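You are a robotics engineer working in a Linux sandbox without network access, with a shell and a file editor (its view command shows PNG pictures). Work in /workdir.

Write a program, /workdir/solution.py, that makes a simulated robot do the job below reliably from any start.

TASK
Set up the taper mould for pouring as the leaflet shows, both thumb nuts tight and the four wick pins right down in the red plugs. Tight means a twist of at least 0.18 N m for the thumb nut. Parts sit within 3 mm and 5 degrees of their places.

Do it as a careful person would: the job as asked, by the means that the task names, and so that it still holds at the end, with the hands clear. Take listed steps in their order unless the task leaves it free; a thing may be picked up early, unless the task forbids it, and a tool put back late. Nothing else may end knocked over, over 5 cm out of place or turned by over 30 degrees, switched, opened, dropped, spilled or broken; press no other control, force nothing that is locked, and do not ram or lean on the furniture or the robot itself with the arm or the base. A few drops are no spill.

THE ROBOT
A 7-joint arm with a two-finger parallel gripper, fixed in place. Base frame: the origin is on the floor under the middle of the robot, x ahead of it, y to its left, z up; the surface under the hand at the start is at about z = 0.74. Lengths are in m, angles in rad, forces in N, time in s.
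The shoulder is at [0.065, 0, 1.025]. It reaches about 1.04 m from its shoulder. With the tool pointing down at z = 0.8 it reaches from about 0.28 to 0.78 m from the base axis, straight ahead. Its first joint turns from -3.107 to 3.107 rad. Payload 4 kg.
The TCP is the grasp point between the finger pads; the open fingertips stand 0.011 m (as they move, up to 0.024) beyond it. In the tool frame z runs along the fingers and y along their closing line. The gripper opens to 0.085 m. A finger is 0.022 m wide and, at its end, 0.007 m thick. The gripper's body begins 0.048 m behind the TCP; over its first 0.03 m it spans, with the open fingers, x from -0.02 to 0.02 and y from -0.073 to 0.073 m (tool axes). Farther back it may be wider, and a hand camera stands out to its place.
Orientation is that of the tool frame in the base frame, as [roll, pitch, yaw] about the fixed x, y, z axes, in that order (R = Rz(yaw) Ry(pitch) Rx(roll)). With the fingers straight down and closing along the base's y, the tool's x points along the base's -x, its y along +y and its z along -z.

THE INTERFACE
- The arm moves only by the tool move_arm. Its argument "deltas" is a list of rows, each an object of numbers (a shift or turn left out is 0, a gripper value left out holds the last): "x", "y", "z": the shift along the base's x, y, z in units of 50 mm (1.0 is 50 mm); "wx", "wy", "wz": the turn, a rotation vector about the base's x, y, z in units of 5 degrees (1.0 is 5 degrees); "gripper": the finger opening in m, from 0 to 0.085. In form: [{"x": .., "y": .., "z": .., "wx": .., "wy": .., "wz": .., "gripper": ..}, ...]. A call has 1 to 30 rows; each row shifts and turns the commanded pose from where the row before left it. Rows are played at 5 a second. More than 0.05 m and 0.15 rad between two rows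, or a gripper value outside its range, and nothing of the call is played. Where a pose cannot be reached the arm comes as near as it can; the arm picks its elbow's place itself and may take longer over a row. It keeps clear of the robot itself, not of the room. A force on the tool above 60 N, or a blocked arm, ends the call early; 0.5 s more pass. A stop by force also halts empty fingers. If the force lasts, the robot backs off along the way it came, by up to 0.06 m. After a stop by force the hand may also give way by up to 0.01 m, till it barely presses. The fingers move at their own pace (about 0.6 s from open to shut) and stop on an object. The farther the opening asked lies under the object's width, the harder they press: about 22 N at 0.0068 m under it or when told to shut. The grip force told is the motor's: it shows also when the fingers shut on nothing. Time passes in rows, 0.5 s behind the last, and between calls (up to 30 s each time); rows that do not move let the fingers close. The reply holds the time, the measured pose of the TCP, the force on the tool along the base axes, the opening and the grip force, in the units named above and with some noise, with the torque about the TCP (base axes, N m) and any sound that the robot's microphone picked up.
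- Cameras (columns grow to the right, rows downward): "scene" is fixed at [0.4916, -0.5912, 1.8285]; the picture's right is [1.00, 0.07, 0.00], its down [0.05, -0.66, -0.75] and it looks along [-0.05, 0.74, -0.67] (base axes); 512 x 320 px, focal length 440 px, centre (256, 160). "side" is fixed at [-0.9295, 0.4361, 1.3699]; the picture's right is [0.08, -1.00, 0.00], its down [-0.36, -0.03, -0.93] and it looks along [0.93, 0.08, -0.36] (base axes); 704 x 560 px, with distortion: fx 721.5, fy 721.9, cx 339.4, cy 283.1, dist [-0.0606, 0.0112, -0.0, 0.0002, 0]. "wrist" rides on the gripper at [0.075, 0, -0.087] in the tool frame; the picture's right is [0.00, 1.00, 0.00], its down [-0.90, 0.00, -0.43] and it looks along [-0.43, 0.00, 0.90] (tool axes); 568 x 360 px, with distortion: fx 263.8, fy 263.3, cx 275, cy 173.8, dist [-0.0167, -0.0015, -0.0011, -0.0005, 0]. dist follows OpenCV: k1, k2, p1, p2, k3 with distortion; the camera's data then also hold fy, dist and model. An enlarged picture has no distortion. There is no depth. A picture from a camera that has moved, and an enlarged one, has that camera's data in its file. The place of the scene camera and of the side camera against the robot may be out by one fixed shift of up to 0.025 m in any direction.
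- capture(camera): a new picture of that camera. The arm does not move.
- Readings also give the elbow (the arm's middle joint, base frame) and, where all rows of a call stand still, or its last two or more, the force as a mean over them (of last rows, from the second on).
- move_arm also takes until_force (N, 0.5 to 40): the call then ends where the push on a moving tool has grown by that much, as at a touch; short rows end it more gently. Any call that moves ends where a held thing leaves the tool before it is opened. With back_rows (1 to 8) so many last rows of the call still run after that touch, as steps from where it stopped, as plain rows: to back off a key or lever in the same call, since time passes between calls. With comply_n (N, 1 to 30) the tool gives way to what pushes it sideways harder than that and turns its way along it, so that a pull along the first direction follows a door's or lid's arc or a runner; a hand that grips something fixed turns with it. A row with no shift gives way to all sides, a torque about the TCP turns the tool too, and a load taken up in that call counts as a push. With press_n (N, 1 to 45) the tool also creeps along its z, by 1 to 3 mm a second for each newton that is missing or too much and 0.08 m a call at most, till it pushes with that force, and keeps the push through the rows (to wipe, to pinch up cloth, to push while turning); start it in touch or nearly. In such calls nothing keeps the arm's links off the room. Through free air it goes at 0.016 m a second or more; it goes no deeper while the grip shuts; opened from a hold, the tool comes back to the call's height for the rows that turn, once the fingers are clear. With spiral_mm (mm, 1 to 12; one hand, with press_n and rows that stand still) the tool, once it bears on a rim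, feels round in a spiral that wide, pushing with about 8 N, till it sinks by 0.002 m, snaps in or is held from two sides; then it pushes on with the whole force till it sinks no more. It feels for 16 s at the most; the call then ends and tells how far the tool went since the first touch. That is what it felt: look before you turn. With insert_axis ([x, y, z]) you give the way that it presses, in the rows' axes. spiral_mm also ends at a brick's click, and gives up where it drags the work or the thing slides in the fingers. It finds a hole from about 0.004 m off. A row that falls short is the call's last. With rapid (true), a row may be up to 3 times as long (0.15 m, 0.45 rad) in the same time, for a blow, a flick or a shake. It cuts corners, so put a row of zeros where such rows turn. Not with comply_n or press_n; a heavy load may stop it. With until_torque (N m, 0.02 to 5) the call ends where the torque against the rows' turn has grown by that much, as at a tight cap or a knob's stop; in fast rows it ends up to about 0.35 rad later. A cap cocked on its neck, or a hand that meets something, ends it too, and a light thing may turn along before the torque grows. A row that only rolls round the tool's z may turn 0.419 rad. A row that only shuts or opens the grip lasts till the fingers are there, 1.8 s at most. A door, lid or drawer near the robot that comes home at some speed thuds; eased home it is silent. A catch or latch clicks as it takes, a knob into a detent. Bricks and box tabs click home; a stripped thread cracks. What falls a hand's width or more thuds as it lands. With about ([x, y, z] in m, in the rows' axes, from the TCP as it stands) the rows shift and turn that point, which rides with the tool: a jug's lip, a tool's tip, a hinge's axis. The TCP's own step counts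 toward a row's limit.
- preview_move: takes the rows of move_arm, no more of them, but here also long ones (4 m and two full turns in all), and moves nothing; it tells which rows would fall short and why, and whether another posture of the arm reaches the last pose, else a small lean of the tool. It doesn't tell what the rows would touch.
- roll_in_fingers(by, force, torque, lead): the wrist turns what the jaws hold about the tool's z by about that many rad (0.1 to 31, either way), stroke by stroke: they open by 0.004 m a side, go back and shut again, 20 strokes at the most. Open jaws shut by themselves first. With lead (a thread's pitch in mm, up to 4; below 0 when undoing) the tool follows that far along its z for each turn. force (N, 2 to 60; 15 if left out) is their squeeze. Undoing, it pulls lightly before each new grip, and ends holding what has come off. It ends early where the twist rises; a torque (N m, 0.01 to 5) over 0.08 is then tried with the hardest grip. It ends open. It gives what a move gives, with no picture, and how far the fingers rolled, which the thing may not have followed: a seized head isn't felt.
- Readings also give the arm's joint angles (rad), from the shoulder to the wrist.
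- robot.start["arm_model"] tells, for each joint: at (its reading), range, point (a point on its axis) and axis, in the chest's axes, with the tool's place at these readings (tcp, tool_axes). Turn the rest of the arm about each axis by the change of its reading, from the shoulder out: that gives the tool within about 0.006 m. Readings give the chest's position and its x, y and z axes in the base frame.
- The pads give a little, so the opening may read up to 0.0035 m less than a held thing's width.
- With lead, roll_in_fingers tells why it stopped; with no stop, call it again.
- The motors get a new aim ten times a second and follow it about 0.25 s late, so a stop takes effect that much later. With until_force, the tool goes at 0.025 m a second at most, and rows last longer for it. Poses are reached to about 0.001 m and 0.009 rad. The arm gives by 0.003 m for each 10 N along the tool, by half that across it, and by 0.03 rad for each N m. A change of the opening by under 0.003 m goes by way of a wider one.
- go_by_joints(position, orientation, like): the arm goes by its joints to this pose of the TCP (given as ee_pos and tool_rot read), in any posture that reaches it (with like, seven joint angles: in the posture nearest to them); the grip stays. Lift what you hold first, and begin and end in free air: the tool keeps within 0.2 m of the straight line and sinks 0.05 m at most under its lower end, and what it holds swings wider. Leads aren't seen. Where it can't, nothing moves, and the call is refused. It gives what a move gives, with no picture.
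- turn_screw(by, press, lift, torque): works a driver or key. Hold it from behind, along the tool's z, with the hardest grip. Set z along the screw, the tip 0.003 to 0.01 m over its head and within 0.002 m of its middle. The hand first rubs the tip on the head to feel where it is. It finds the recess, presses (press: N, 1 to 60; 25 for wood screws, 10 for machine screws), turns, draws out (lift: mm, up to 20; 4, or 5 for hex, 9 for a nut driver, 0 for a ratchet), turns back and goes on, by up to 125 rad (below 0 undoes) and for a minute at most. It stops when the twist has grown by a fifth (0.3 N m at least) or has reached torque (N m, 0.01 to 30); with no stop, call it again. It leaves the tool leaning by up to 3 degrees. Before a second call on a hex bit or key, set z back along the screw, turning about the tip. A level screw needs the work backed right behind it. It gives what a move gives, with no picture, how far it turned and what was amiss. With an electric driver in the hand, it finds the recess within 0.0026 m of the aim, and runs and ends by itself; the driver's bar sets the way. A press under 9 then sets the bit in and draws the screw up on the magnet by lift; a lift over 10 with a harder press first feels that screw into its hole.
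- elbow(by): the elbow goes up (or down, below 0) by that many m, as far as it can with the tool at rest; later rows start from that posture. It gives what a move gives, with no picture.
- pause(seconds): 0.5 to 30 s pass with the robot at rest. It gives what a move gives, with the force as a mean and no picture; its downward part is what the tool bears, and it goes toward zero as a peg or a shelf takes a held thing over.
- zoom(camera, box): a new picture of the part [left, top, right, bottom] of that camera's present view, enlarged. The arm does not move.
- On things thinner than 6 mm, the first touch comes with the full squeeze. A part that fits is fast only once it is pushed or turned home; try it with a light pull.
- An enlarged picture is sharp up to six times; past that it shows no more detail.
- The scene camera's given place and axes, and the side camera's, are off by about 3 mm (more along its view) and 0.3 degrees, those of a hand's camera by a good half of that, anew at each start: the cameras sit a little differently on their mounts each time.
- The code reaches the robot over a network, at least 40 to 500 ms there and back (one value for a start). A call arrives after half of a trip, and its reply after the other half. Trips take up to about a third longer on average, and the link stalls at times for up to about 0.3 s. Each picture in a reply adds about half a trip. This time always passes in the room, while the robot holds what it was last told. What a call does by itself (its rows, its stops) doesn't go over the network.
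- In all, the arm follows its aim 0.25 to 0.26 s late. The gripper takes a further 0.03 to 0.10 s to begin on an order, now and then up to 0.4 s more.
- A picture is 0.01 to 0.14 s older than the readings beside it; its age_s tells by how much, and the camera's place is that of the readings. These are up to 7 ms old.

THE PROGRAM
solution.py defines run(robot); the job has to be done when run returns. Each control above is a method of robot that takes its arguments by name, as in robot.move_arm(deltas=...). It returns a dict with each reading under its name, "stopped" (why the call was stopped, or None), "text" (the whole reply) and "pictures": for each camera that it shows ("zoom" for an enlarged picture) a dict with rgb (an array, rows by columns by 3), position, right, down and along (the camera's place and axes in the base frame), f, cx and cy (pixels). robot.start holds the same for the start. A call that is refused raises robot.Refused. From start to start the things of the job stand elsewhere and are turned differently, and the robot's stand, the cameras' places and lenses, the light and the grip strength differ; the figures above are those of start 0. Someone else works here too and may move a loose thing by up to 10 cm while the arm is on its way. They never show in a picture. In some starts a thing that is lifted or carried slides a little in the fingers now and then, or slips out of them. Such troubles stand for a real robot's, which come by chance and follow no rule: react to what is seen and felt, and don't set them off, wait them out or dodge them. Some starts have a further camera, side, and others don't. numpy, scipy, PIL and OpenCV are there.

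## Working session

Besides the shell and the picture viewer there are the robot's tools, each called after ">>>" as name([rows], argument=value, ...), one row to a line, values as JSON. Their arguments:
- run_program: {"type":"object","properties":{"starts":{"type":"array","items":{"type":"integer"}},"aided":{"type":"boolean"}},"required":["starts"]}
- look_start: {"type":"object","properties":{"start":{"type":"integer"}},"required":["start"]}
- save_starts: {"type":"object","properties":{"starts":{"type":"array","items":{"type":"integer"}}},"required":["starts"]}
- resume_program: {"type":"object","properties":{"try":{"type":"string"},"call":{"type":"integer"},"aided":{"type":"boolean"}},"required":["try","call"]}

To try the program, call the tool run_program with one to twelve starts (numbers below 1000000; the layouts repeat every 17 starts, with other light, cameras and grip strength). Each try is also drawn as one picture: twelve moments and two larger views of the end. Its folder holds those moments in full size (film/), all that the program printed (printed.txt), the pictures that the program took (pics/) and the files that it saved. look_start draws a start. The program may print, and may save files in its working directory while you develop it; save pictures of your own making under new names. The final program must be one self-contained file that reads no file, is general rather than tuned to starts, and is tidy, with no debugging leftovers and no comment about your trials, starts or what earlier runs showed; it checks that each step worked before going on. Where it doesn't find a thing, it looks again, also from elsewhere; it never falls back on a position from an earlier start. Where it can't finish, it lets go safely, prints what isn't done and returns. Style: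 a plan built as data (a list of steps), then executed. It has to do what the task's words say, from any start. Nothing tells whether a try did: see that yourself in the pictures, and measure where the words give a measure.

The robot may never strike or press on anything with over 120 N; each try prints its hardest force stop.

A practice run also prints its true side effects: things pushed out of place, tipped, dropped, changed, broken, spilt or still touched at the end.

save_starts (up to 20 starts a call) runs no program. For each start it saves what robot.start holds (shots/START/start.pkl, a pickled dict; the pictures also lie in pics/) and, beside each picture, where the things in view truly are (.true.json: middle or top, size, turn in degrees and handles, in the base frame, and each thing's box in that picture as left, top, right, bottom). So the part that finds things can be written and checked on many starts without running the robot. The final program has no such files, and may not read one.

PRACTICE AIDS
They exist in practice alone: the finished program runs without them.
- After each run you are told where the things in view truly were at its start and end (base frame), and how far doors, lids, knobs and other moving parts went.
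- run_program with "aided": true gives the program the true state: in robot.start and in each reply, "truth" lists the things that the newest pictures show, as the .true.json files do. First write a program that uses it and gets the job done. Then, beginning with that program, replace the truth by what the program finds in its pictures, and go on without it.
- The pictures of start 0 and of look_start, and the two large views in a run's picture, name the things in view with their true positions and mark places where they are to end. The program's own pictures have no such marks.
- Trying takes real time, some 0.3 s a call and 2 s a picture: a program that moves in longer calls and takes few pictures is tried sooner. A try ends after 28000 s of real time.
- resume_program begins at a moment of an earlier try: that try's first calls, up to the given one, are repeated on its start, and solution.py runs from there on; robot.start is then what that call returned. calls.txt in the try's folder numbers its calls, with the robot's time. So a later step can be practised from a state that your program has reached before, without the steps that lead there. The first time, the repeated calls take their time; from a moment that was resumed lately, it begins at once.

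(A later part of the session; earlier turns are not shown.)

```bash
cd /workdir; cat src/h_job.py
```

```text
# ---------------------------------------------------------------------------------------------------
# The job
# ---------------------------------------------------------------------------------------------------

BEARINGS = np.arange(-57, 118, 13.4) * DEG
SNUG, TIGHT = 0.06, 0.27


class Setback(Exception):
    """Something went wrong that another look and another go may mend."""


class Unfinished(Exception):
    """The job cannot be taken further."""


def beside(point):
    """The bearings of the stations round a point."""
    return np.clip(bearing(point), BEARINGS[2], BEARINGS[-3]) + np.arange(-2, 3) * 13 * DEG


class Job:
    def __init__(self, robot):
        self.arm = Arm(robot)
        self.scene = None
        self.held = None
        self.hold = None
        self.source = None

    # Moving about

    def load(self):
        """The solids of the hand and of what it holds, in the tool frame."""
        solids = hand(round(self.arm.width + 2 * MM, 3))
        if self.held is None:
            return solids
        low, high = self.held.corners.min(0), self.held.corners.max(0)
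        return solids + [Solid(False, (low + high) / 2, (high - low) / 2)]

    def overhead(self, tool):
        return raised(tool, skin(self.load(), 0.05), OVERHEAD)

    def untangle(self):
        """Goes high up, and takes a fresh posture there."""
        self.rise(0.08)
        self.arm.go(raised(self.arm.tool, [(0, 0, 0)], OVERHEAD + 0.2))
        self.arm.untangle()

    def check_grip(self):
        if self.held is not None and self.arm.width < SHUT:
            name, self.held = self.held.kind.name, None
            raise Setback(f"the {name} has left the fingers")

    def head_for(self, tool, opening=None):
        """Goes over everything toward a pose in free air; tells if it got there."""
        obstacles = self.scene.obstacles() if self.scene else COLUMN
        self.arm.follow(way(self.arm.tool, tool, self.load(), obstacles, 0.03 if self.held else 0.044), opening)
        self.check_grip()
        return self.arm.near(tool, 6 * MM)

    def travel(self, tool, opening=None):
        """Goes over everything to a pose in free air, if need be from a fresh posture."""
        if not self.head_for(tool, opening):
            self.untangle()
            if not self.head_for(tool, opening):
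                raise Setback("the arm did not get there")

    def lower(self, tool, step=0.02):
        """Goes straight to a pose, ready to stop at a touch."""
        self.arm.go(tool, step, until_force=6)
        self.check_grip()
        if not self.arm.near(tool, 5 * MM):
            raise Setback("the hand met something on its way down")

    def rise(self, height):
        """Goes straight up as far as the arm reaches, and gives up a part that does not come."""
        arm = self.arm
        lift = next((lift for lift in np.arange(height, 0, -5 * MM) if in_reach(shifted(arm.tool, lift * Z))), 0)
        arm.shift(lift * Z, 0.015, until_force=20)
        self.check_grip()
        if self.held is not None and arm.reply["wrist_force"][2] < -15:
            name, self.held = self.held.kind.name, None
            arm.grip(self.hold.width + 8 * MM)
            raise Setback(f"the {name} is stuck")

    # Looking

    def past_load(self, view):
        return view.behind([(self.arm.tool @ self.held.place, self.held.kind.solids)] if self.held else [])

    def picture_of(self, points, margin):
        return self.past_load(self.arm.picture_of(points, margin))

    def survey(self, angles, radius=0.5, height=1.24):
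        """Pictures of the bench from stations on an arc round the shoulder."""
        arm, views = self.arm, []
        here = bearing(arm.tool[:3, 3])
        for angle in angles if abs(here - angles[0]) < abs(here - angles[-1]) else angles[::-1]:
            self.travel(station(angle, radius, height), None if self.held else FULL_OPENING)
            views += [self.past_load(arm.picture(box)) for box in ((0.035, 0, 0.635, 0.6), (0.265, 0, 0.865, 0.6))]
        return views

    def views_from(self, tools, points):
        views = []
        for tool in tools:
            self.head_for(tool, None if self.held else FULL_OPENING)
            views.append(self.picture_of(points, 0.08))
        return views

    def views_of_mould(self):
        """Pictures of the mould from all sides, and from close above it."""
        base = self.scene.base
        tools = [facing(base.middle + 0.03 * Z, bearing(base.middle) + heading * DEG, pitch * DEG, 0.35)
                 for heading, pitch in ((60, 17), (134, -40), (226, 17), (300, -40))]
        for side in (90, -90):
            rotation = base.place[:3, :3] @ pointing(side * DEG)
            tools.append(pose(base.middle - 0.04 * rotation[:, 0], rotation))
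        obstacles, tools = self.scene.obstacles(), filter(joints, map(self.overhead, tools))
        tools = [tool for tool in tools if clearance(tool, self.load(), obstacles) > 0.015]
        return self.views_from(tools, base.corners)

    def find_base(self, rounds):
        """Surveys the bench till the base shows, or the head that sits over it; returns its pose and the views."""
        topped = self.scene is not None and HEAD_SEAT in self.scene.seated
        kind, floor = (HEAD, HEAD_SEAT.home) if topped else (BASE, 0)
        views = []
        for angles, radius in rounds:
            views += self.survey(angles, radius)
            for place, quality in Chart(views, *WORKSPACE).find(kind, 1, floors=[floor])[:1]:
                if quality > 0.5:
                    return level(place), views
        raise Unfinished("the base is not to be seen")

    def begin(self):
        """Finds the base, learns from it how the camera sits, and finds everything else."""
        arm = self.arm
        arm.shift(max(0, 1.14 - arm.tool[2, 3]) * Z)
        if arm.tangled():
            arm.untangle()
        place, views = self.find_base([(BEARINGS, 0.5), (BEARINGS + 7 * DEG, 0.42)])
        self.scene = scene = Scene(place, views)
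        arm.mount, place, quality = calibrate(BASE, place, scene.screened(self.views_of_mould()))
        if quality < 0.7:
            self.scene, arm.mount = None, np.eye(4)
            raise Setback("the base is not as it was seen")
        for view in views:
            view.camera = view.camera @ arm.mount
        scene.move_base(place)
        chart = scene.chart(views, *WORKSPACE)
        scene.spots = chart.clearings()
        self.take_stock(chart, undisturbed=True)
        self.search()

    def take_stock(self, chart, undisturbed=False):
        """Finds what is missing on a chart. Whatever may have fallen, or shows badly, gets a closer look."""
        scene, floors = self.scene, (0,) if undisturbed else (0, 18, 135)
        scene.fixtures = chart.fixtures(scene.fixtures)
        for kind in filter(scene.missing, MOVABLE):
            wanted = scene.missing(kind)
            looks = wanted + 2
            for place, quality in chart.find(kind, wanted, scene.middles(kind), floors):
                if scene.missing(kind) and looks and quality > 0.15 and scene.likely(Thing(kind, place)):
                    if undisturbed and quality > 0.65 and lean(place) < 10 * DEG:
                        scene.loose.append(Thing(kind, place))
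                    else:
                        self.study(Thing(kind, place))
                        looks -= 1

    def study(self, thing):
        """Looks from several sides at what may be a part, and notes how it lies if it is one."""
        scene, kind = self.scene, thing.kind
        points = np.vstack([thing.corners + shift for shift in 0.025 * circle(4)])
        views = self.views_from(viewpoints(points.mean(0), scene.obstacles(), 4), points)
        if views:
            radius = 0.06 + np.ptp(kind.corners, axis=0).max() / 2
            chart = Chart(scene.screened(views, thing), thing.middle, radius, quorum=0.7 * len(views))
            place, quality = chart.examine(kind, thing.place, lambda place: scene.likely(Thing(kind, place)))
            if quality > 0.64:
                scene.add(Thing(kind, place))

    def search(self, point=None):
        """Looks for missing things: round a point first, then all over the bench, then from elsewhere."""
        scene = self.scene
        rounds = [(BEARINGS, 0.5, 1.24, WORKSPACE), (BEARINGS + 7 * DEG, 0.58, 1.2, WORKSPACE)]
        if point is not None:
            rounds.insert(0, (beside(point), 0.5, 1.24, (point, 0.33)))
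        for angles, radius, height, area in rounds:
            if any(map(scene.missing, MOVABLE)):
                views = self.survey(angles, radius, height)
                scene.confirm(views)
                self.take_stock(scene.chart(views, *area))

    def inspect(self):
        """Measures the base anew and checks the seats that show; tells if they are filled as they were."""
        scene = self.scene
        for _ in range(3):
            views = self.views_of_mould()
            clear = scene.screened(views, scene.base)
            place, quality = fit(BASE, scene.base.place, clear, leeway(5, 0.01, 0.01, 2), 8 * MM)
            if quality > 0.55:
                break
            scene.move_base(self.find_base([(beside(scene.base.middle), 0.5), (BEARINGS, 0.45)])[0])
        else:
            raise Unfinished("the base cannot be measured")
        scene.move_base(place)
        before = set(scene.seated)
        for seat in reversed(SEATS):
            if not scene.covered(seat) and (seat in before or self.held is None and scene.missing(seat.kind)):
                scene.check_seat(seat, views)
        return set(scene.seated) == before

    def check_mould(self):
        """Checks with one picture that the mould is where it was; if that does not show, inspects it."""
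        scene = self.scene
        top = scene.seated.get(HEAD_SEAT, scene.base)
        views = scene.screened([self.picture_of(top.corners, 0.15)], top)
        place, quality = fit(top.kind, top.place, views, leeway(3, 0.01, 0.01, 1), 5 * MM)
        if quality < 0.5 or norm(carry(place, top.kind.corners) - top.corners, axis=1).max() > 2 * MM:
            self.look_over()

    def look_in_hand(self):
        """Measures how the held part sits in the fingers, wherever it has slid to; tells if that was seen."""
        arm, held = self.arm, self.held
        views = [arm.picture_of(carry(arm.tool, held.corners), 0.3).seen_from(arm.tool)]
        spread = np.array([3 * MM, 0.5 * MM, 3 * MM, 1 * DEG, 4 * DEG, 1 * DEG])
        guesses = [shifted(turned(held.place, angle * DEG * Y, 0.015 * Z), np.array([x, 0, z]) * MM)
                   for angle in both(8, 16, 26) for z in (0, 6, 12) for x in both(6)]
        place, quality = best_fit(held.kind, guesses, views, spread, 4 * MM, 0.6)
        if quality > 0.45:
            held.place = place
        return quality > 0.45

    def check_seat(self, seat, home=False):
        """Makes sure with a picture that a part sits in its seat and, if asked, that it is right down."""
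        scene, kind = self.scene, seat.kind
        corners = carry(scene.place_of(seat, seat.foot), skin(kind.solids[:1], 0.05))
        if not scene.check_seat(seat, [self.picture_of(corners, 0.5 if kind.round else 0.05)]):
            raise Setback(f"the {kind.name} does not sit as it should")
        if home and scene.seated[seat].place[2, 3] > BENCH + (seat.home + 2.5) * MM:
            raise Setback(f"the {kind.name} is not right down")

    # Handling

    def sight(self, thing, views, reach):
        """Adds a picture of a part to the views, and locates the part on them."""
        kind = thing.kind
        margin = 0.4 if kind in (PLUG, TUBE, NUT) else 0.1
        views += self.scene.screened([self.arm.picture_of(thing.corners, margin)], thing)
        thing.place = locate(thing, views, reach)
        _, quality = fit(kind, thing.place, views[-1:], leeway(1.5, 1, 1, 1), 2 * MM)
        if quality < 0.45 * min(1, 2 * visible(kind, thing.place, views[-1])):
            raise Setback(f"the {kind.name} is not as it was seen")

    def take(self, thing, move):
        """Checks from overhead that a part is still there, grips it and lifts it. A grip that fails is shunned."""
        scene = self.scene
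        thing.place = move.pick.tool @ inverse(move.hold.tool)
        above = self.overhead(shifted(move.pick.tool, 0.04 * Z))
        lookouts = viewpoints(thing.middle, scene.obstacles(thing), 1) if lean(above) < 160 * DEG else []
        self.head_for((lookouts or [above])[0], move.pick.opening)
        if not scene.confirm([self.arm.picture((0.15, 0, 0.85, 0.7))]):
            raise Setback("something has been moved")
        scene.loose.remove(thing)
        try:
            self.grip(thing, move, above)
        except Setback:
            scene.shunned.append(carry(move.pick.tool, [(0.09, 0, -0.1)]))
            raise
        shift = scene.from_under(thing, self.arm.tool)
        if shift.any():
            self.rise(0.012)
            self.arm.shift(shift, 5 * MM, until_force=8)
        self.rise(0.05)

    def grip(self, thing, move, above):
        """Locates a part from overhead and from close by, and shuts the fingers on it."""
        arm, hold, views = self.arm, move.hold, []
        self.sight(thing, views, 6 * MM)
        if not arm.near(above, 6 * MM):
            self.travel(above)
        self.lower(lifted(thing.place @ hold.tool, hand_corners(hold.width), thing.corners[:, 2].max() + 0.025))
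        self.sight(thing, views, 3 * MM)
        tool = lifted(thing.place @ hold.tool, hand_corners(hold.width), FLOOR)
        self.lower(tool, 0.01)
        arm.settle(tool, 0.8 * MM)
        arm.grip(0)
        if not max(SHUT, hold.width - 5 * MM) < arm.width < hold.width + 2.5 * MM:
            arm.grip(move.pick.opening)
            raise Setback(f"the fingers did not close on the {thing.kind.name}")
        self.held, self.hold, self.source = Thing(thing.kind, inverse(arm.tool) @ thing.place), hold, thing.place

    def let_go(self):
        """Opens the fingers and draws the hand back; returns the part where it was left."""
        thing = Thing(self.held.kind, self.arm.tool @ self.held.place)
        self.arm.grip(self.hold.width + 8 * MM)
        self.held = None
        self.rise(0.045)
        return thing

    def set_down(self, place):
        """Lowers the held part on a clearing till it bears, and lets it go."""
        self.travel(self.overhead(place @ inverse(self.held.place)))
        if self.held.kind is not PIN:
            self.look_in_hand()
        tool = place @ inverse(self.held.place)
        self.travel(self.overhead(tool))
        self.arm.go(shifted(tool, -5 * MM * Z), 0.01, until_force=5)
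        self.check_grip()
        self.scene.loose.append(self.let_go())

    def put_away(self):
        """Sets the held part down on a clearing, or else where it was taken from."""
        kind, obstacles = self.held.kind, self.scene.obstacles()
        here, hold = Thing(kind, self.arm.tool @ self.held.place), self.hold._replace(tool=inverse(self.held.place))
        places = (place for rest in ([LYING, LEANING] if kind is PIN else [UPRIGHT, LYING])
                  for place in self.scene.clearings(here, rest))
        drops = (stance(kind, place, hold, obstacles).tool for place in places)
        self.set_down(next((tool @ self.held.place for tool in drops if tool is not None), self.source))

    def stage(self, thing):
        """Moves a part to a clearing where it is handier, upright if that can be done; tells if it could."""
        kind, obstacles = thing.kind, self.scene.obstacles(thing)
        tipped = sum(lean(thing.place) > angle * DEG for angle in (25, 135))
        for rest in [LYING] if kind is PIN else [UPRIGHT, LYING, INVERTED][:1 + tipped]:
            places = self.scene.clearings(thing, rest)
            for place, move in zip(places, transfers(kind, thing.place, places, HOLDS[kind], obstacles)):
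                if move.hold and self.scene.handy(kind, place, obstacles):
                    self.take(thing, move)
                    self.set_down(move.drop.tool @ inverse(move.hold.tool))
                    return True
        return False

    def drag(self, thing):
        """Slides a part that cannot be gripped a little way with the shut fingertips; tells if it could."""
        arm, scene, obstacles = self.arm, self.scene, self.scene.obstacles(thing)
        options = ((fingertips_on(point, thing, obstacles, slide), slide, point)
                   for slide in scene.ways_out(thing)[:14] for point in contacts(thing, slide))
        tool, slide, point = next((option for option in options if option[0] is not None), (None,) * 3)
        if tool is None:
            return False
        self.travel(self.overhead(tool), 0)
        scene.loose.remove(thing)
        on_top = point[2] > thing.middle[2]
        if not arm.go(shifted(tool, -5 * MM * on_top * Z), 0.01, until_force=3):
            arm.shift(-1.5 * MM * Z)
        arm.shift(slide, 4 * MM, until_force=10)
        self.rise(0.04)
        self.study(Thing(thing.kind, shifted(thing.place, slide * 0.8)))
        self.search(thing.middle)
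        return True

    def rearrange(self, things):
        """Moves one of some parts to a clearing, or else a neighbour that hems it in, or else slides it free."""
        scene = self.scene
        neighbours = (other for other in list(scene.loose) if other not in things and any(
            other.gap(thing) < 0.06 and not scene.handy(thing.kind, thing.place, scene.obstacles(thing))
            and scene.handy(thing.kind, thing.place, scene.obstacles(thing, other)) for thing in things))
        if not any(map(self.stage, itertools.chain(things, neighbours))) and not any(map(self.drag, things)):
            if not scene.shunned:
                raise Unfinished(f"the {things[0].kind.name} cannot be gripped")
            scene.shunned.clear()

    def fetch(self, seat):
        """Clears a seat, and takes up the part that is handiest for it."""
        scene, kind = self.scene, seat.kind
        for _ in range(8):
            goal = Thing(kind, scene.place_of(seat, seat.foot))
            parts = [thing for thing in scene.loose if thing.kind is kind]
            if not parts:
                raise Unfinished(f"no further {kind.name} is to be seen")
            strays = scene.strays(goal)
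            moves = {part: scene.transfer(part.place, seat, scene.obstacles(part)) for part in parts}
            thing = min(parts, key=lambda part: moves[part].cost - 100 * (part in strays))
            if moves[thing].hold and all(stray is thing for stray in strays):
                return self.take(thing, moves[thing])
            self.rearrange(strays or parts)
        raise Unfinished(f"no {kind.name} can be made ready")

    def seating(self, seat):
        """The tool pose that has the held part in a seat, were it held as planned."""
        place, obstacles = self.scene.place_of(seat, seat.foot), self.scene.obstacles()
        tool = stance(seat.kind, place, self.hold, obstacles, seat.depth + 0.01).tool
        if tool is None:
            raise Setback(f"the {seat.kind.name} cannot be brought to its seat")
        return tool

    def approach(self, seat):
        """Brings the held part near its seat and checks on the mould; returns the place that the part is to take."""
        above = from_polar(*polar(self.seating(seat))[:4], 0, 0)
        aside = 0 if seat.kind.round else 0.1 * self.scene.base.place[:3, 1]  # a bar would hide the mould
        self.travel(self.overhead(min(shifted(above, aside), shifted(above, -aside),
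                                      key=lambda tool: abs(polar(tool)[1] - 0.4))))
        self.check_mould()
        return self.seating(seat) @ inverse(self.hold.tool)

    def tool_for(self, place):
        """The tool pose that has the held part at a place, as it now sits in the fingers."""
        tool = place @ inverse(self.held.place)
        if not joints(tool) or clearance(tool, hand(self.hold.width + 8 * MM), self.scene.obstacles()) < -1 * MM:
            raise Setback(f"the {self.held.kind.name} sits badly in the fingers")
        return tool

    def height_over(self, place):
        self.check_grip()
        return (self.arm.tool @ self.held.place)[2, 3] - place[2, 3]

    def set_in(self, seat, place):
        """Lowers the held part into its seat by feel; tells if it got there."""
        arm, clear = self.arm, seat.depth + 6 * MM
        if not self.look_in_hand():
            raise Setback(f"the {seat.kind.name} is not to be seen in the fingers")
        self.travel(self.overhead(self.tool_for(place)))
        self.lower(shifted(self.tool_for(place), clear * Z))
        for _ in range(3):
            if not self.look_in_hand():
                break
            tool = self.tool_for(place)
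            arm.settle(tool, 0.6 * MM, self.held.corners)
            bears = not arm.go(shifted(tool, -7 * MM * Z), 2.5 * MM, until_force=5)
            if self.height_over(place) > 2.5 * MM:
                arm.feel_in()
            if self.height_over(place) < 2.5 * MM and bears:
                return True
            arm.shift((clear - self.height_over(place)) * Z, 0.01, until_force=20)
        return False

    def aim_pin(self, seat, place):
        """Measures the held pin's tip against the plain top of the guide; returns its place under the hole, or None."""
        arm, held, guide = self.arm, self.held, self.scene.seated[GUIDE_SEAT]
        hole, plain = np.array([(seat.x, 0, 8), (math.copysign(46, seat.x), 0, 8)]) * MM
        backdrop = carry(guide.place, plain)
        for _ in range(4):
            sight = place[:3, :3] @ carry(inverse(held.place), LENS[:3, 3])
            self.lower(pose(backdrop + sight / sight[2] * 0.013, place[:3, :3]) @ inverse(held.place))
            view = arm.picture_of(backdrop + 0.04 * circle(8), 0.1)
            before, seen = held.place, up_to_tip(held.place, view.seen_from(arm.tool))
            if seen is None:
                break
            held.place = seen
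            if norm(seen[:3, 3] - before[:3, 3]) < 1.5 * MM:
                views = self.scene.screened([self.past_load(view)], guide)
                top, quality = fit(GUIDE, guide.place, views, leeway(1.5, 0.01, 0.01, 0.2), 2.5 * MM)
                return shifted(place, (carry(top if quality > 0.5 else guide.place, hole) - place[:3, 3]) * (X + Y))
        return None

    def thread(self, seat, place):
        """Lowers the held pin through its hole in the guide and far down its tube; tells if it got there."""
        arm, held = self.arm, self.held
        self.travel(self.overhead(shifted(self.tool_for(place), seat.depth * Z)))
        for _ in range(3):
            place = self.aim_pin(seat, place)
            if place is None:
                break
            tool = self.tool_for(place)
            self.lower(shifted(tool, (seat.depth + 8 * MM) * Z), 0.01)
            arm.settle(tool, 0.6 * MM, held.corners)
            arm.go(tool, 3 * MM, until_force=5)
            left = self.height_over(place)
            if left < 0.03:
                return True
            # A pin that meets the guide early has slid out of the fingers by that much.
            held.place = shifted(held.place, -max(0, left - seat.depth - 1 * MM) * held.place[:3, 2])
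            arm.shift((seat.depth + 0.018 - self.height_over(place)) * Z, 0.01, until_force=20)
        return False

    # The steps

    def place(self, seat):
        """Fetches a part and sets it in its seat."""
        if seat in self.scene.seated:
            return
        self.fetch(seat)
        put_in = self.thread if seat.kind is PIN else self.set_in
        if not any(put_in(seat, self.approach(seat)) for _ in range(2)):
            raise Setback(f"the {seat.kind.name} does not go in")
        self.let_go()
        self.check_seat(seat)
        self.scene.shunned.clear()

    def hover(self, seat, aim):
        """Goes over a seated part to work on it; returns the pose that `aim` finds for it among the obstacles."""
        def go_over():
            part = self.scene.seated[seat]
            tool = aim(part, self.scene.obstacles(part))
            if tool is None:
                raise Unfinished(f"there is no room to work on the {seat.kind.name}")
            self.travel(self.overhead(shifted(tool, 0.03 * Z)), 0.04)
            return tool

        go_over()
        self.check_mould()
        return go_over()

    def screw(self, seat, turns, twist=None):
        """Turns a nut down by so many turns, or within them till it takes a twist."""
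        arm = self.arm
        tool = self.hover(seat, lambda nut, around: stance(NUT, nut.place, KNURL, around, 0.02, True).tool)
        self.lower(tool, 0.01)
        arm.settle(tool, 0.5 * MM)
        taken = arm.roll(turns, twist or SNUG)
        self.rise(0.045)
        self.check_seat(seat, home=bool(twist))
        if arm.tangled():
            self.untangle()
        if twist and not taken:
            raise Setback("the nut did not take the twist")

    def press(self, seat):
        """Pushes a pin right down with the shut fingertips."""
        arm, top = self.arm, PIN.corners[:, 2].max() * Z
        tool = self.hover(seat, lambda pin, around: fingertips_on(carry(pin.place, top), pin, around))
        arm.grip(0)
        self.lower(shifted(tool, 0.01 * Z))
        arm.settle(tool, 0.8 * MM)
        bears = not arm.go(shifted(tool, -0.02 * Z), 2 * MM, until_force=14)
        proud = arm.tool[2, 3] - tool[2, 3] + self.scene.seated[seat].place[2, 3] - BENCH - seat.home * MM
        self.rise(0.045)
        arm.grip(0.04)
        self.check_seat(seat)
        if not bears or proud > 2.5 * MM:
            raise Setback("the pin is not right down")

    def look_over(self, _=None):
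        if not self.inspect():
            raise Setback("the mould has been disturbed")

    def recover(self):
        """Gets the hand free and empty, and takes stock."""
        point = self.arm.tool[:3, 3]
        self.rise(0.05)
        if self.held is not None:
            self.put_away()
        self.inspect()
        self.search(point)

    def leave(self):
        """Sets down what is held and takes the open hand up and away."""
        self.rise(0.05)
        if self.held is not None:
            self.put_away()
        self.travel(station(bearing(self.arm.tool[:3, 3]), 0.45, 1.24), FULL_OPENING)


Step = namedtuple("Step", "words action seat details", defaults=((),))
PLAN = [
    *(Step(f"plug {k} in its socket", Job.place, seat) for k, seat in enumerate(PLUGS, 1)),
    *(Step(f"tube {k} on its plug", Job.place, seat) for k, seat in enumerate(TUBES, 1)),
    Step("pouring head on the tubes", Job.place, HEAD_SEAT),
    Step("pin guide on the head", Job.place, GUIDE_SEAT),
    # One nut tightened alone would tip the head over the outer tube, so both come down before either pulls.
    Step("thumb nut 1 on its stud", Job.place, NUTS[0]),
    Step("thumb nut 1 run down", Job.screw, NUTS[0], (5,)),
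    Step("thumb nut 2 on its stud", Job.place, NUTS[1]),
    Step("thumb nut 2 snug", Job.screw, NUTS[1], (8, SNUG)),
    Step("thumb nut 1 snug", Job.screw, NUTS[0], (3, SNUG)),
    Step("thumb nut 2 tight", Job.screw, NUTS[1], (3, TIGHT)),
    Step("thumb nut 1 tight", Job.screw, NUTS[0], (3, TIGHT)),
    Step("thumb nut 2 still tight", Job.screw, NUTS[1], (3, TIGHT)),
    *(Step(f"wick pin {k} {words}", action, seat) for k, seat in enumerate(PINS, 1)
      for words, action in (("through the guide", Job.place), ("right down in its plug", Job.press))),
    Step("the whole mould looked over", Job.look_over, HEAD_SEAT),
]


def work(job, done):
    """Takes the steps in their order. After a setback, those whose part has left its seat are taken again."""
    setbacks, upset = 0, False
    while len(done) < len(PLAN):
        step = next(step for step in PLAN if step not in done)
        try:
            if job.scene is None:
                job.begin()
            elif upset:
                job.recover()
                done -= {each for each in done if each.seat not in job.scene.seated}
            else:
                step.action(job, step.seat, *step.details)
                done.add(step)
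            upset = False
        except (Setback, job.arm.robot.Refused) as setback:
            print(f"{step.words}: {setback}")
            setbacks, upset = setbacks + 1, True
            if setbacks > 18:
                raise Unfinished("too much has gone wrong") from setback


def run(robot):
    job, done = Job(robot), set()
    try:
        work(job, done)
    except Unfinished as reason:
        print(f"Stopping: {reason}")
    try:
        job.leave()
    except (Setback, Unfinished, robot.Refused) as reason:
        print(f"While leaving: {reason}")
    for step in PLAN:
        if step not in done:
            print(f"Not done: {step.words}")
```

```bash
cd /workdir; cat src/f_planner.py src/b_parts.py
```

```text
# ---------------------------------------------------------------------------------------------------
# Choosing grips and ways
# ---------------------------------------------------------------------------------------------------

Hold = namedtuple("Hold", "tool width cost square")
Stance = namedtuple("Stance", "cost tool opening")
NO_STANCE = Stance(math.inf, None, None)
FLOOR, OVERHEAD = BENCH + 1.8 * MM, BENCH + 0.175


def holds(kind, face, xs, zs, angles, width=None, site=np.eye(4), lever=1.0):
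    """Ways to hold a part, as tool poses in its frame.

    The fingers close along the site's y on a `face` (half its length and its span of heights) and come
    down at one of the angles, with their tips at one of xs and zs. An off-centre grip costs 1 per `lever`.
    """
    width = width or kind.width
    half, low, high = face
    core = np.array([(x, 0, z) for x in np.arange(-half, half + 1, 2) for z in np.arange(low + 0.5, high)]) * MM
    result = []
    for angle, x, z in itertools.product(angles, xs, zs):
        rotation = pointing(0, angle * DEG)
        tip = pose((x * MM, 0, z * MM), rotation)
        local = carry(inverse(tip), core)
        touched = core[(np.abs(local[:, 0]) < 9.5 * MM) & (local[:, 2] < 0) & (local[:, 2] > -30 * MM), 2]
        tool = site @ shifted(tip, -fingertip(width) * rotation[:, 2])
        if len(touched) > 3 and min(distance(hand(width + 8 * MM), carry(inverse(tool), kind.skin)).min(),
                                    distance(kind.solids, carry(tool, hand_corners(width + 8 * MM))).min()) > 0.8 * MM:
            contact = min(1, np.ptp(touched) / (min(high - low - 1, 20) * MM))
            offset = norm((site @ tip)[:2, 3])
            result.append(Hold(tool, width, 2 * (1 - contact) + offset / lever, angle == 0 and offset < 1 * MM))
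    return result


STEEP, SQUARE_ON, OVER = both(15, 30, 45, 60), both(75, 90)[1:], both(120, 135, 150)[1:] + [180]
HOLDS = {
    PLUG: holds(PLUG, (0, 0, 14), both(5), (4.5, 6, 7.7, 9.5, 11), STEEP + SQUARE_ON + OVER, lever=0.02),
    TUBE: holds(TUBE, (0, 0, 90), both(3, 6), (66, 74), STEEP, lever=0.02)
    + holds(TUBE, (0, 0, 90), both(3, 6), (45, 62, 78), SQUARE_ON, lever=0.02),
    HEAD: holds(HEAD, (130, 0, 24), both(15, 30), (5, 9, 13), both(15, 30, 45) + OVER, lever=0.015)
    + holds(HEAD, (20, 9, 24), both(5), (11, 13.5, 15.5, 17.5), both(15, 30, 40), 36 * MM,
            pose((0.114, 0, 0), turn(90 * DEG * Z)), lever=0.03),
    GUIDE: holds(GUIDE, (130, 0, 8), both(20, 40, 60, 80), (1.6, 3.5, 5), both(10, 20), lever=0.05),
    NUT: holds(NUT, (0, 4, 14), both(5), (3.5, 5.5, 7.5, 10.5), STEEP + SQUARE_ON + OVER, lever=0.02),
    PIN: holds(PIN, (0, 115, 130), both(1.5, 3.5), (113, 116, 119, 122), STEEP + SQUARE_ON + OVER, lever=0.02)
    + [hold._replace(cost=hold.cost + 3)
       for hold in holds(PIN, (0, 5, 115), both(1, 3), (30, 50, 70, 90), both(60, 75, 90, 105, 120)[1:], 3 * MM)],
}
SPINS = np.array([pose(rotation=turn(degrees * DEG * Z)) for degrees in range(0, 360, 15)])
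KNURL, = holds(NUT, (0, 4, 14), [0], [5.5], [0])


def twins(kind, place):
    """The poses that leave a thing as it is. An upright pin is held along or across what it stands in."""
    places, count = [place], 4 if kind is PIN and lean(place) < DEG else 24 if kind.round else 2
    if kind.reversible:
        places.append(place @ pose(2 * kind.middle, turn(math.pi * X)))
    if kind.round:
        places = [each @ pose(rotation=turn(math.atan2(each[2, 1], each[2, 0]) * Z)) for each in places]
    return np.vstack([each @ SPINS[::len(SPINS) // count] for each in places])


def strain(downward):
    """The cost of a tilted tool, from the downward part of its direction."""
    tilt = np.arccos(np.clip(downward, -1, 1))
    return np.where(tilt < 63 * DEG, (tilt / (25 * DEG)) ** 2 + tilt, np.inf)


def lowest(tool, opening):
    return carry(tool, hand_corners(opening))[:, 2].min()


def clearance(frame, solids, points, most=0.025):
    """How near some points come to solids in a frame, if they come nearer than `most`."""
    local = carry(inverse(frame), points)
    return distance(solids, local[distance([bounds(solids)], local) < most]).min(initial=most)


def open_above(tool, opening, obstacles):
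    return all(clearance(shifted(tool, rise * Z), hand(opening), obstacles, 2 * MM) > 0 for rise in (0.03, 0.06, 0.09))


def stance(kind, place, hold, obstacles, rise=0.04, picking=False):
    """The best tool pose and opening for a hold on a part at a place, from where it must lift by `rise`.

    The fingers open wider to pick a part up; to put it down they may touch the bench just before it does.
    """
    margins, floor = ((9 * MM, 4.5 * MM), FLOOR) if picking else ((4 * MM,), FLOOR - 4 * MM)
    best, tools = NO_STANCE, twins(kind, place) @ hold.tool
    costs = strain(-tools[:, 2, 2]) + np.where(np.abs(tools[:, 2, 1]) < 0.52, 3 * np.abs(tools[:, 2, 1]), np.inf)
    for tool, cost in zip(tools, costs):
        if cost >= best.cost or lowest(tool, hold.width) < floor:
            continue
        angles = joints(tool)
        cost += 0.04 * angles[6] ** 2 if angles else math.inf
        if cost >= best.cost or not joints(shifted(tool, rise * Z)):
            continue
        lens, middle = carry(shifted(tool, 0.03 * Z), LENS[:3, 3]), tool[:3, 3] + 0.02 * tool[:3, 2]
        for margin in margins:
            opening = hold.width + 2 * margin
            room = clearance(tool, hand(opening), obstacles, 0.012)
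            total = cost + 3 * (1 - room / 0.012) ** 2 + 100 * (margins[0] - margin)
            clear = room > 1.5 * MM and lowest(tool, opening) > floor - 1 * MM
            if clear and total < best.cost and open_above(tool, opening, obstacles):
                total += 0.5 * (off_line(obstacles, middle, lens, 0.2) < 0.012)
                best = min(best, Stance(total, tool, opening), key=lambda each: each.cost)
    return best


Transfer = namedtuple("Transfer", "cost hold pick drop")
NO_TRANSFER = Transfer(math.inf, None, None, None)


def transfers(kind, start, ends, options, obstacles, rise=0.04):
    """For each of some ends, the best of some holds for taking a part there, to be lowered by `rise`."""
    directions = np.array([hold.tool[:3, 2] for hold in options])

    def least_strain(place):
        return strain(np.max([-directions @ twin[2, :3] for twin in twins(kind, place)], axis=0))

    def around(place):
        return obstacles[norm(obstacles - carry(place, kind.middle), axis=1) < 0.4]

    here, picks = around(start), {}
    floors = least_strain(start) + [hold.cost for hold in options]
    for end in ends:
        there, least, best = around(end), floors + least_strain(end), NO_TRANSFER
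        for k in np.argsort(least, kind="stable"):
            if least[k] >= best.cost:
                break
            if k not in picks:
                picks[k] = stance(kind, start, options[k], here, picking=True)
            if options[k].cost + picks[k].cost < best.cost:
                drop = stance(kind, end, options[k], there, rise)
                move = Transfer(options[k].cost + picks[k].cost + drop.cost, options[k], picks[k], drop)
                best = min(best, move, key=lambda each: each.cost)
        yield best


def seating_holds(kind):
    """The holds that a part may be set in with: square ones, or for a pin those on its knob that show its tip."""
    if kind is PIN:
        return [hold for hold in HOLDS[kind]
                if hold.width == kind.width and -0.01 < inverse(hold.tool)[0, 3] < 0.09 and hold.tool[2, 2] < -0.6]
    return [hold for hold in HOLDS[kind] if hold.square or kind is GUIDE]


def fingertips_on(point, thing, obstacles, slide=0 * Z):
    """The handiest pose with the shut fingertips on a point at a thing, from which they can slide some way; or None."""
    near = obstacles[norm(obstacles[:, :2] - point[:2], axis=1) < 0.4]
    for pitch in np.array([0, 15, -15, 30, -30, 45, 60]) * DEG:
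        tools = []
        for heading in np.arange(0, 360, 15) * DEG:
            rotation = pointing(heading, pitch)
            corners = hand_corners(0) @ rotation.T
            tools.append(pose(point - corners[corners[:, 2] < corners[:, 2].min() + 1 * MM].mean(0), rotation))
        for tool in sorted(filter(joints, tools), key=lambda tool: abs(joints(tool)[6])):
            stops = [shifted(tool, share * slide) for share in (0, 1, 0.5)]
            if (all(joints(shifted(stop, 0.04 * Z)) and clearance(stop, hand(0), near, 3 * MM) > 2 * MM
                    and open_above(stop, 0, near) for stop in stops)
                    and clearance(tool, hand(0), thing.skin) > -3 * MM):
                return tool
    return None


def contacts(thing, slide):
    """Where the fingertips can take a part along a slide: low behind it, or else on its top."""
    ahead, kind, body = unit(slide), thing.kind, thing.skin - thing.middle
    lane = body[np.abs(body @ np.cross(Z, ahead)) < 0.011]
    points = [((lane @ ahead).min() - 0.013) * ahead + (lane[:, 2].min() + 3 * MM) * Z]
    along = -thing.place[:3, 2] if kind.round else thing.place[:3, 0]
    for aside in np.vstack([0 * Z, kind.width / 3 * circle(4), np.outer(both(0.035, 0.07)[1:], along)]) * (X + Y):
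        top = body[norm((body - aside)[:, :2], axis=1) < 8 * MM, 2]
        if len(top):
            points.append(aside + top.max() * Z)
    return thing.middle + points


def facing(target, heading, pitch, away):
    """The tool pose from which the camera has a target in the clear part of its picture."""
    rotation = pointing(heading, pitch)
    return pose(target - away * rotation @ turn(-12 * DEG * Y) @ Z - rotation @ LENS[:3, 3], rotation)


def station(angle, radius, height):
    """A tool pose for looking down on a slice of the bench."""
    return facing(from_polar(angle, radius, height, 0, 0, 0)[:3, 3], angle + 90 * DEG, -12 * DEG, 0)


def viewpoints(target, obstacles, count):
    """Tool poses in free air that show a target from above and from as different sides as can be reached."""
    tools = [facing(target, heading * DEG, pitch * DEG, away)
             for heading in range(0, 360, 30) for pitch in (-26, -10, 12, 32, 48) for away in (0.34, 0.44)]
    tools = [tool for tool in filter(joints, tools)
             if lowest(tool, 0) > OVERHEAD and clearance(tool, hand(FULL_OPENING), obstacles) > 0.024]
    if not tools:
        return []
    sights = np.array([carry(tool, LENS[:3, 3]) - target for tool in tools])
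    costs = norm(sights, axis=1) + 0.02 * np.abs([joints(tool)[6] for tool in tools])
    costs += [off_line(obstacles, target, target + sight, 0.1) < 0.012 for sight in sights]
    chosen = [np.argmax(unit(sights)[:, 2] - costs)]
    while len(chosen) < min(count, len(tools)):
        spacing = np.min([norm(unit(sights) - unit(sights[k]), axis=1) for k in chosen], axis=0)
        chosen.append(np.argmax(spacing - costs))
    return sorted((tools[k] for k in set(chosen)), key=lambda tool: polar(tool)[3])


def lifted(tool, corners, height):
    """The pose lifted till some corners on the tool are above a height."""
    return shifted(tool, max(0, height - carry(tool, corners)[:, 2].min()) * Z)


def raised(tool, corners, height):
    """The pose lifted above a height, and drawn in till it is in reach."""
    tool = lifted(tool, corners, height)
    for _ in range(60):
        if in_reach(tool):
            break
        tool = shifted(tool, -0.005 * unit((tool[:3, 3] - SHOULDER) * (X + Y)))
    return tool


def way(start, end, solids, obstacles, step):
    """Poses that lead up from one pose, across over everything, and down to another."""
    corners, tall = skin(solids, 0.05), obstacles[obstacles[:, 2] > OVERHEAD - 0.01]
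    best = (-math.inf, None)
    for height, radius, tilt in itertools.product(np.arange(OVERHEAD, 1.05, 0.03), (math.inf, 0.45), (1, 0)):
        stops = [raised(tool, corners, height) for tool in (start, end)]
        stops[1:1] = [from_polar(angle, min(out, radius), up, spin, tilt * x, tilt * y)
                      for angle, out, up, spin, x, y in map(polar, stops)]
        across = [raised(tool, corners, height) for a, b in zip(stops, stops[1:]) for tool in sweep(a, b, step)]
        room = min(clearance(tool, solids, tall) for tool in across)
        ease = room - min(0.015, 2 * MM * sum(joints(tool) is None for tool in across))
        if ease > best[0] + 1 * MM:
            best = (ease, line(start, stops[0], step) + across + line(stops[-1], end, step))
        if ease > 0.02:
            break
    return best[1]


# ---------------------------------------------------------------------------------------------------
# The parts (sizes in mm; each has its origin under its middle and z up as it sits in the mould)
# ---------------------------------------------------------------------------------------------------

BENCH = 0.739
SOCKETS = (-23, 23, -69, 69)
STUDS = (-115, 115)
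PITCH = 1 * MM

# A tone weighs the logarithms of red, green and blue so that one material stands out from its
# surroundings. "any" takes whatever change of colour there is.
TONES = {
    "red": (1.4, -1.4, 0), "unred": (-1.4, 1.4, 0), "green": (-1, 1, 0), "brown": (1, -1, 0),
    "blue": (-0.7, 0, 0.7), "gold": (-0.3, 1.7, -1.4), "pale": (-0.3, 0, 1.3), "dull": (0.3, 0, -1.3),
    "dark": (-0.8, 0, 0), "shaded": (-0.4, -0.5, -0.4), "any": (0, 0, 0),
}

Outline = namedtuple("Outline", "solids tone weight", defaults=(1.0,))
Loop = namedtuple("Loop", "points along tone facing weight mirror", defaults=(1, 1.0, False))


def ring(radius, z, tone, x=0, **more):
    """A round edge on a face that looks up (or down); the tone is higher inside.

    A face that is a `mirror` has its tone only while it shows the ceiling.
    """
    rim = circle(min(48, max(14, round(4 * radius))))
    return Loop((rim * radius + x * X + z * Z) * MM, np.cross(Z, rim), tone, **more)


def border(half_x, half_y, z, tone):
    """A rectangular edge on a face that looks up; the tone is higher inside."""
    corners = np.array([(sx * half_x, sy * half_y, z) for sx, sy in ((1, 1), (-1, 1), (-1, -1), (1, -1))]) * MM
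    sides = [spaced(a, b, 4 * MM)[1:-1] for a, b in zip(corners, np.roll(corners, -1, 0))]
    return Loop(np.vstack(sides), np.vstack([np.tile(unit(s[1] - s[0]), (len(s), 1)) for s in sides]), tone)


@dataclass(eq=False)
class Kind:
    """A sort of thing: its shape, and the edges that it shows."""
    name: str
    count: int
    solids: list
    outlines: list
    loops: list = ()
    reversible: bool = False

    def __post_init__(self):
        self.round = self.solids[0].round
        self.corners = skin(self.solids, 25 * MM)
        self.step = np.clip(np.ptp(self.corners, axis=0).max() / 40, 2 * MM, 12 * MM)
        self.skin = skin(self.solids, max(5 * MM, self.step))
        self.middle = self.solids[0].centre
        self.half_length, self.width = self.solids[0].half[:2] * (1, 2)


def base_kind():
    slab = block(134.9, 40, (2.2, 17.9))
    return Kind("base", 1, [slab] + [drum(3, (17, 154), x) for x in STUDS], [Outline([slab], "blue")],
                [ring(15.1, 16.2, "shaded", x, weight=0.3) for x in SOCKETS])


def plug_kind():
    solids = [drum(14.4, (0.5, 14)), drum(9.5, (14, 20.5)), drum(8.4, (20.5, 23.8))]
    return Kind("plug", 4, solids, [Outline(solids, "red")], [ring(7.27, 23.8, "shaded", weight=0.4)])


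def tube_kind():
    wall = [drum(12.8, (0, 90))]
    rims = [ring(radius, z, tone, facing=facing, mirror=True) for radius, tone in ((12.74, "pale"), (9.74, "dull"))
            for z, facing in ((0, -1), (90, 1))]
    return Kind("tube", 4, wall, [Outline(wall, "any", 0.25)], rims, reversible=True)


def head_kind():
    solids = [block(132, 24, (0, 8))] + [block(*spans, (0, 24)) for side in (-1, 1) for spans in
                                         ((132, (21 * side, 24 * side)), ((96 * side, 132 * side), 24))]
    loops = [border(95.7, 20.9, 24, "shaded")] + [ring(3.4, 24, "shaded", x) for x in STUDS]
    loops += [ring(9.08, 7.5, "brown", x, weight=0.5) for x in SOCKETS]
    loops += [ring(14, 0, "shaded", x, facing=-1, weight=0.5) for x in SOCKETS]
    return Kind("head", 1, solids, [Outline([block(132, 23.93, (0, 24))], "green")], loops)


def guide_kind():
    bar = [block(132, 10, (0, 8))]
    return Kind("guide", 1, bar, [Outline(bar, "pale")],
                [ring(1.7, 5.6, "dull", x) for x in SOCKETS] + [ring(3.4, 6.4, "dull", x) for x in STUDS])


def nut_kind():
    solids = [drum(13, (3.7, 14.2)), drum(7, (0, 3.7))]
    return Kind("nut", 2, solids, [Outline(solids, "gold")],
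                [ring(3.35, 14.2, "shaded"), ring(3.35, 0, "shaded", facing=-1)])


def pin_kind():
    knob, shank = [drum(6.25, (115.3, 129.7)), drum(5.3, (129, 130.7))], [drum(1.45, (3, 115.3)), drum(0.7, (0, 3))]
    return Kind("pin", 4, knob + shank, [Outline(knob, "dark"), Outline(shank, "any", 0.08)])


def leaflet_kind():
    board = [block(210, (0, 310), (-2, 0))]
    return Kind("leaflet", 1, board, [Outline(board, "pale")])


BASE, PLUG, TUBE, HEAD = base_kind(), plug_kind(), tube_kind(), head_kind()
GUIDE, NUT, PIN, LEAFLET = guide_kind(), nut_kind(), pin_kind(), leaflet_kind()
```

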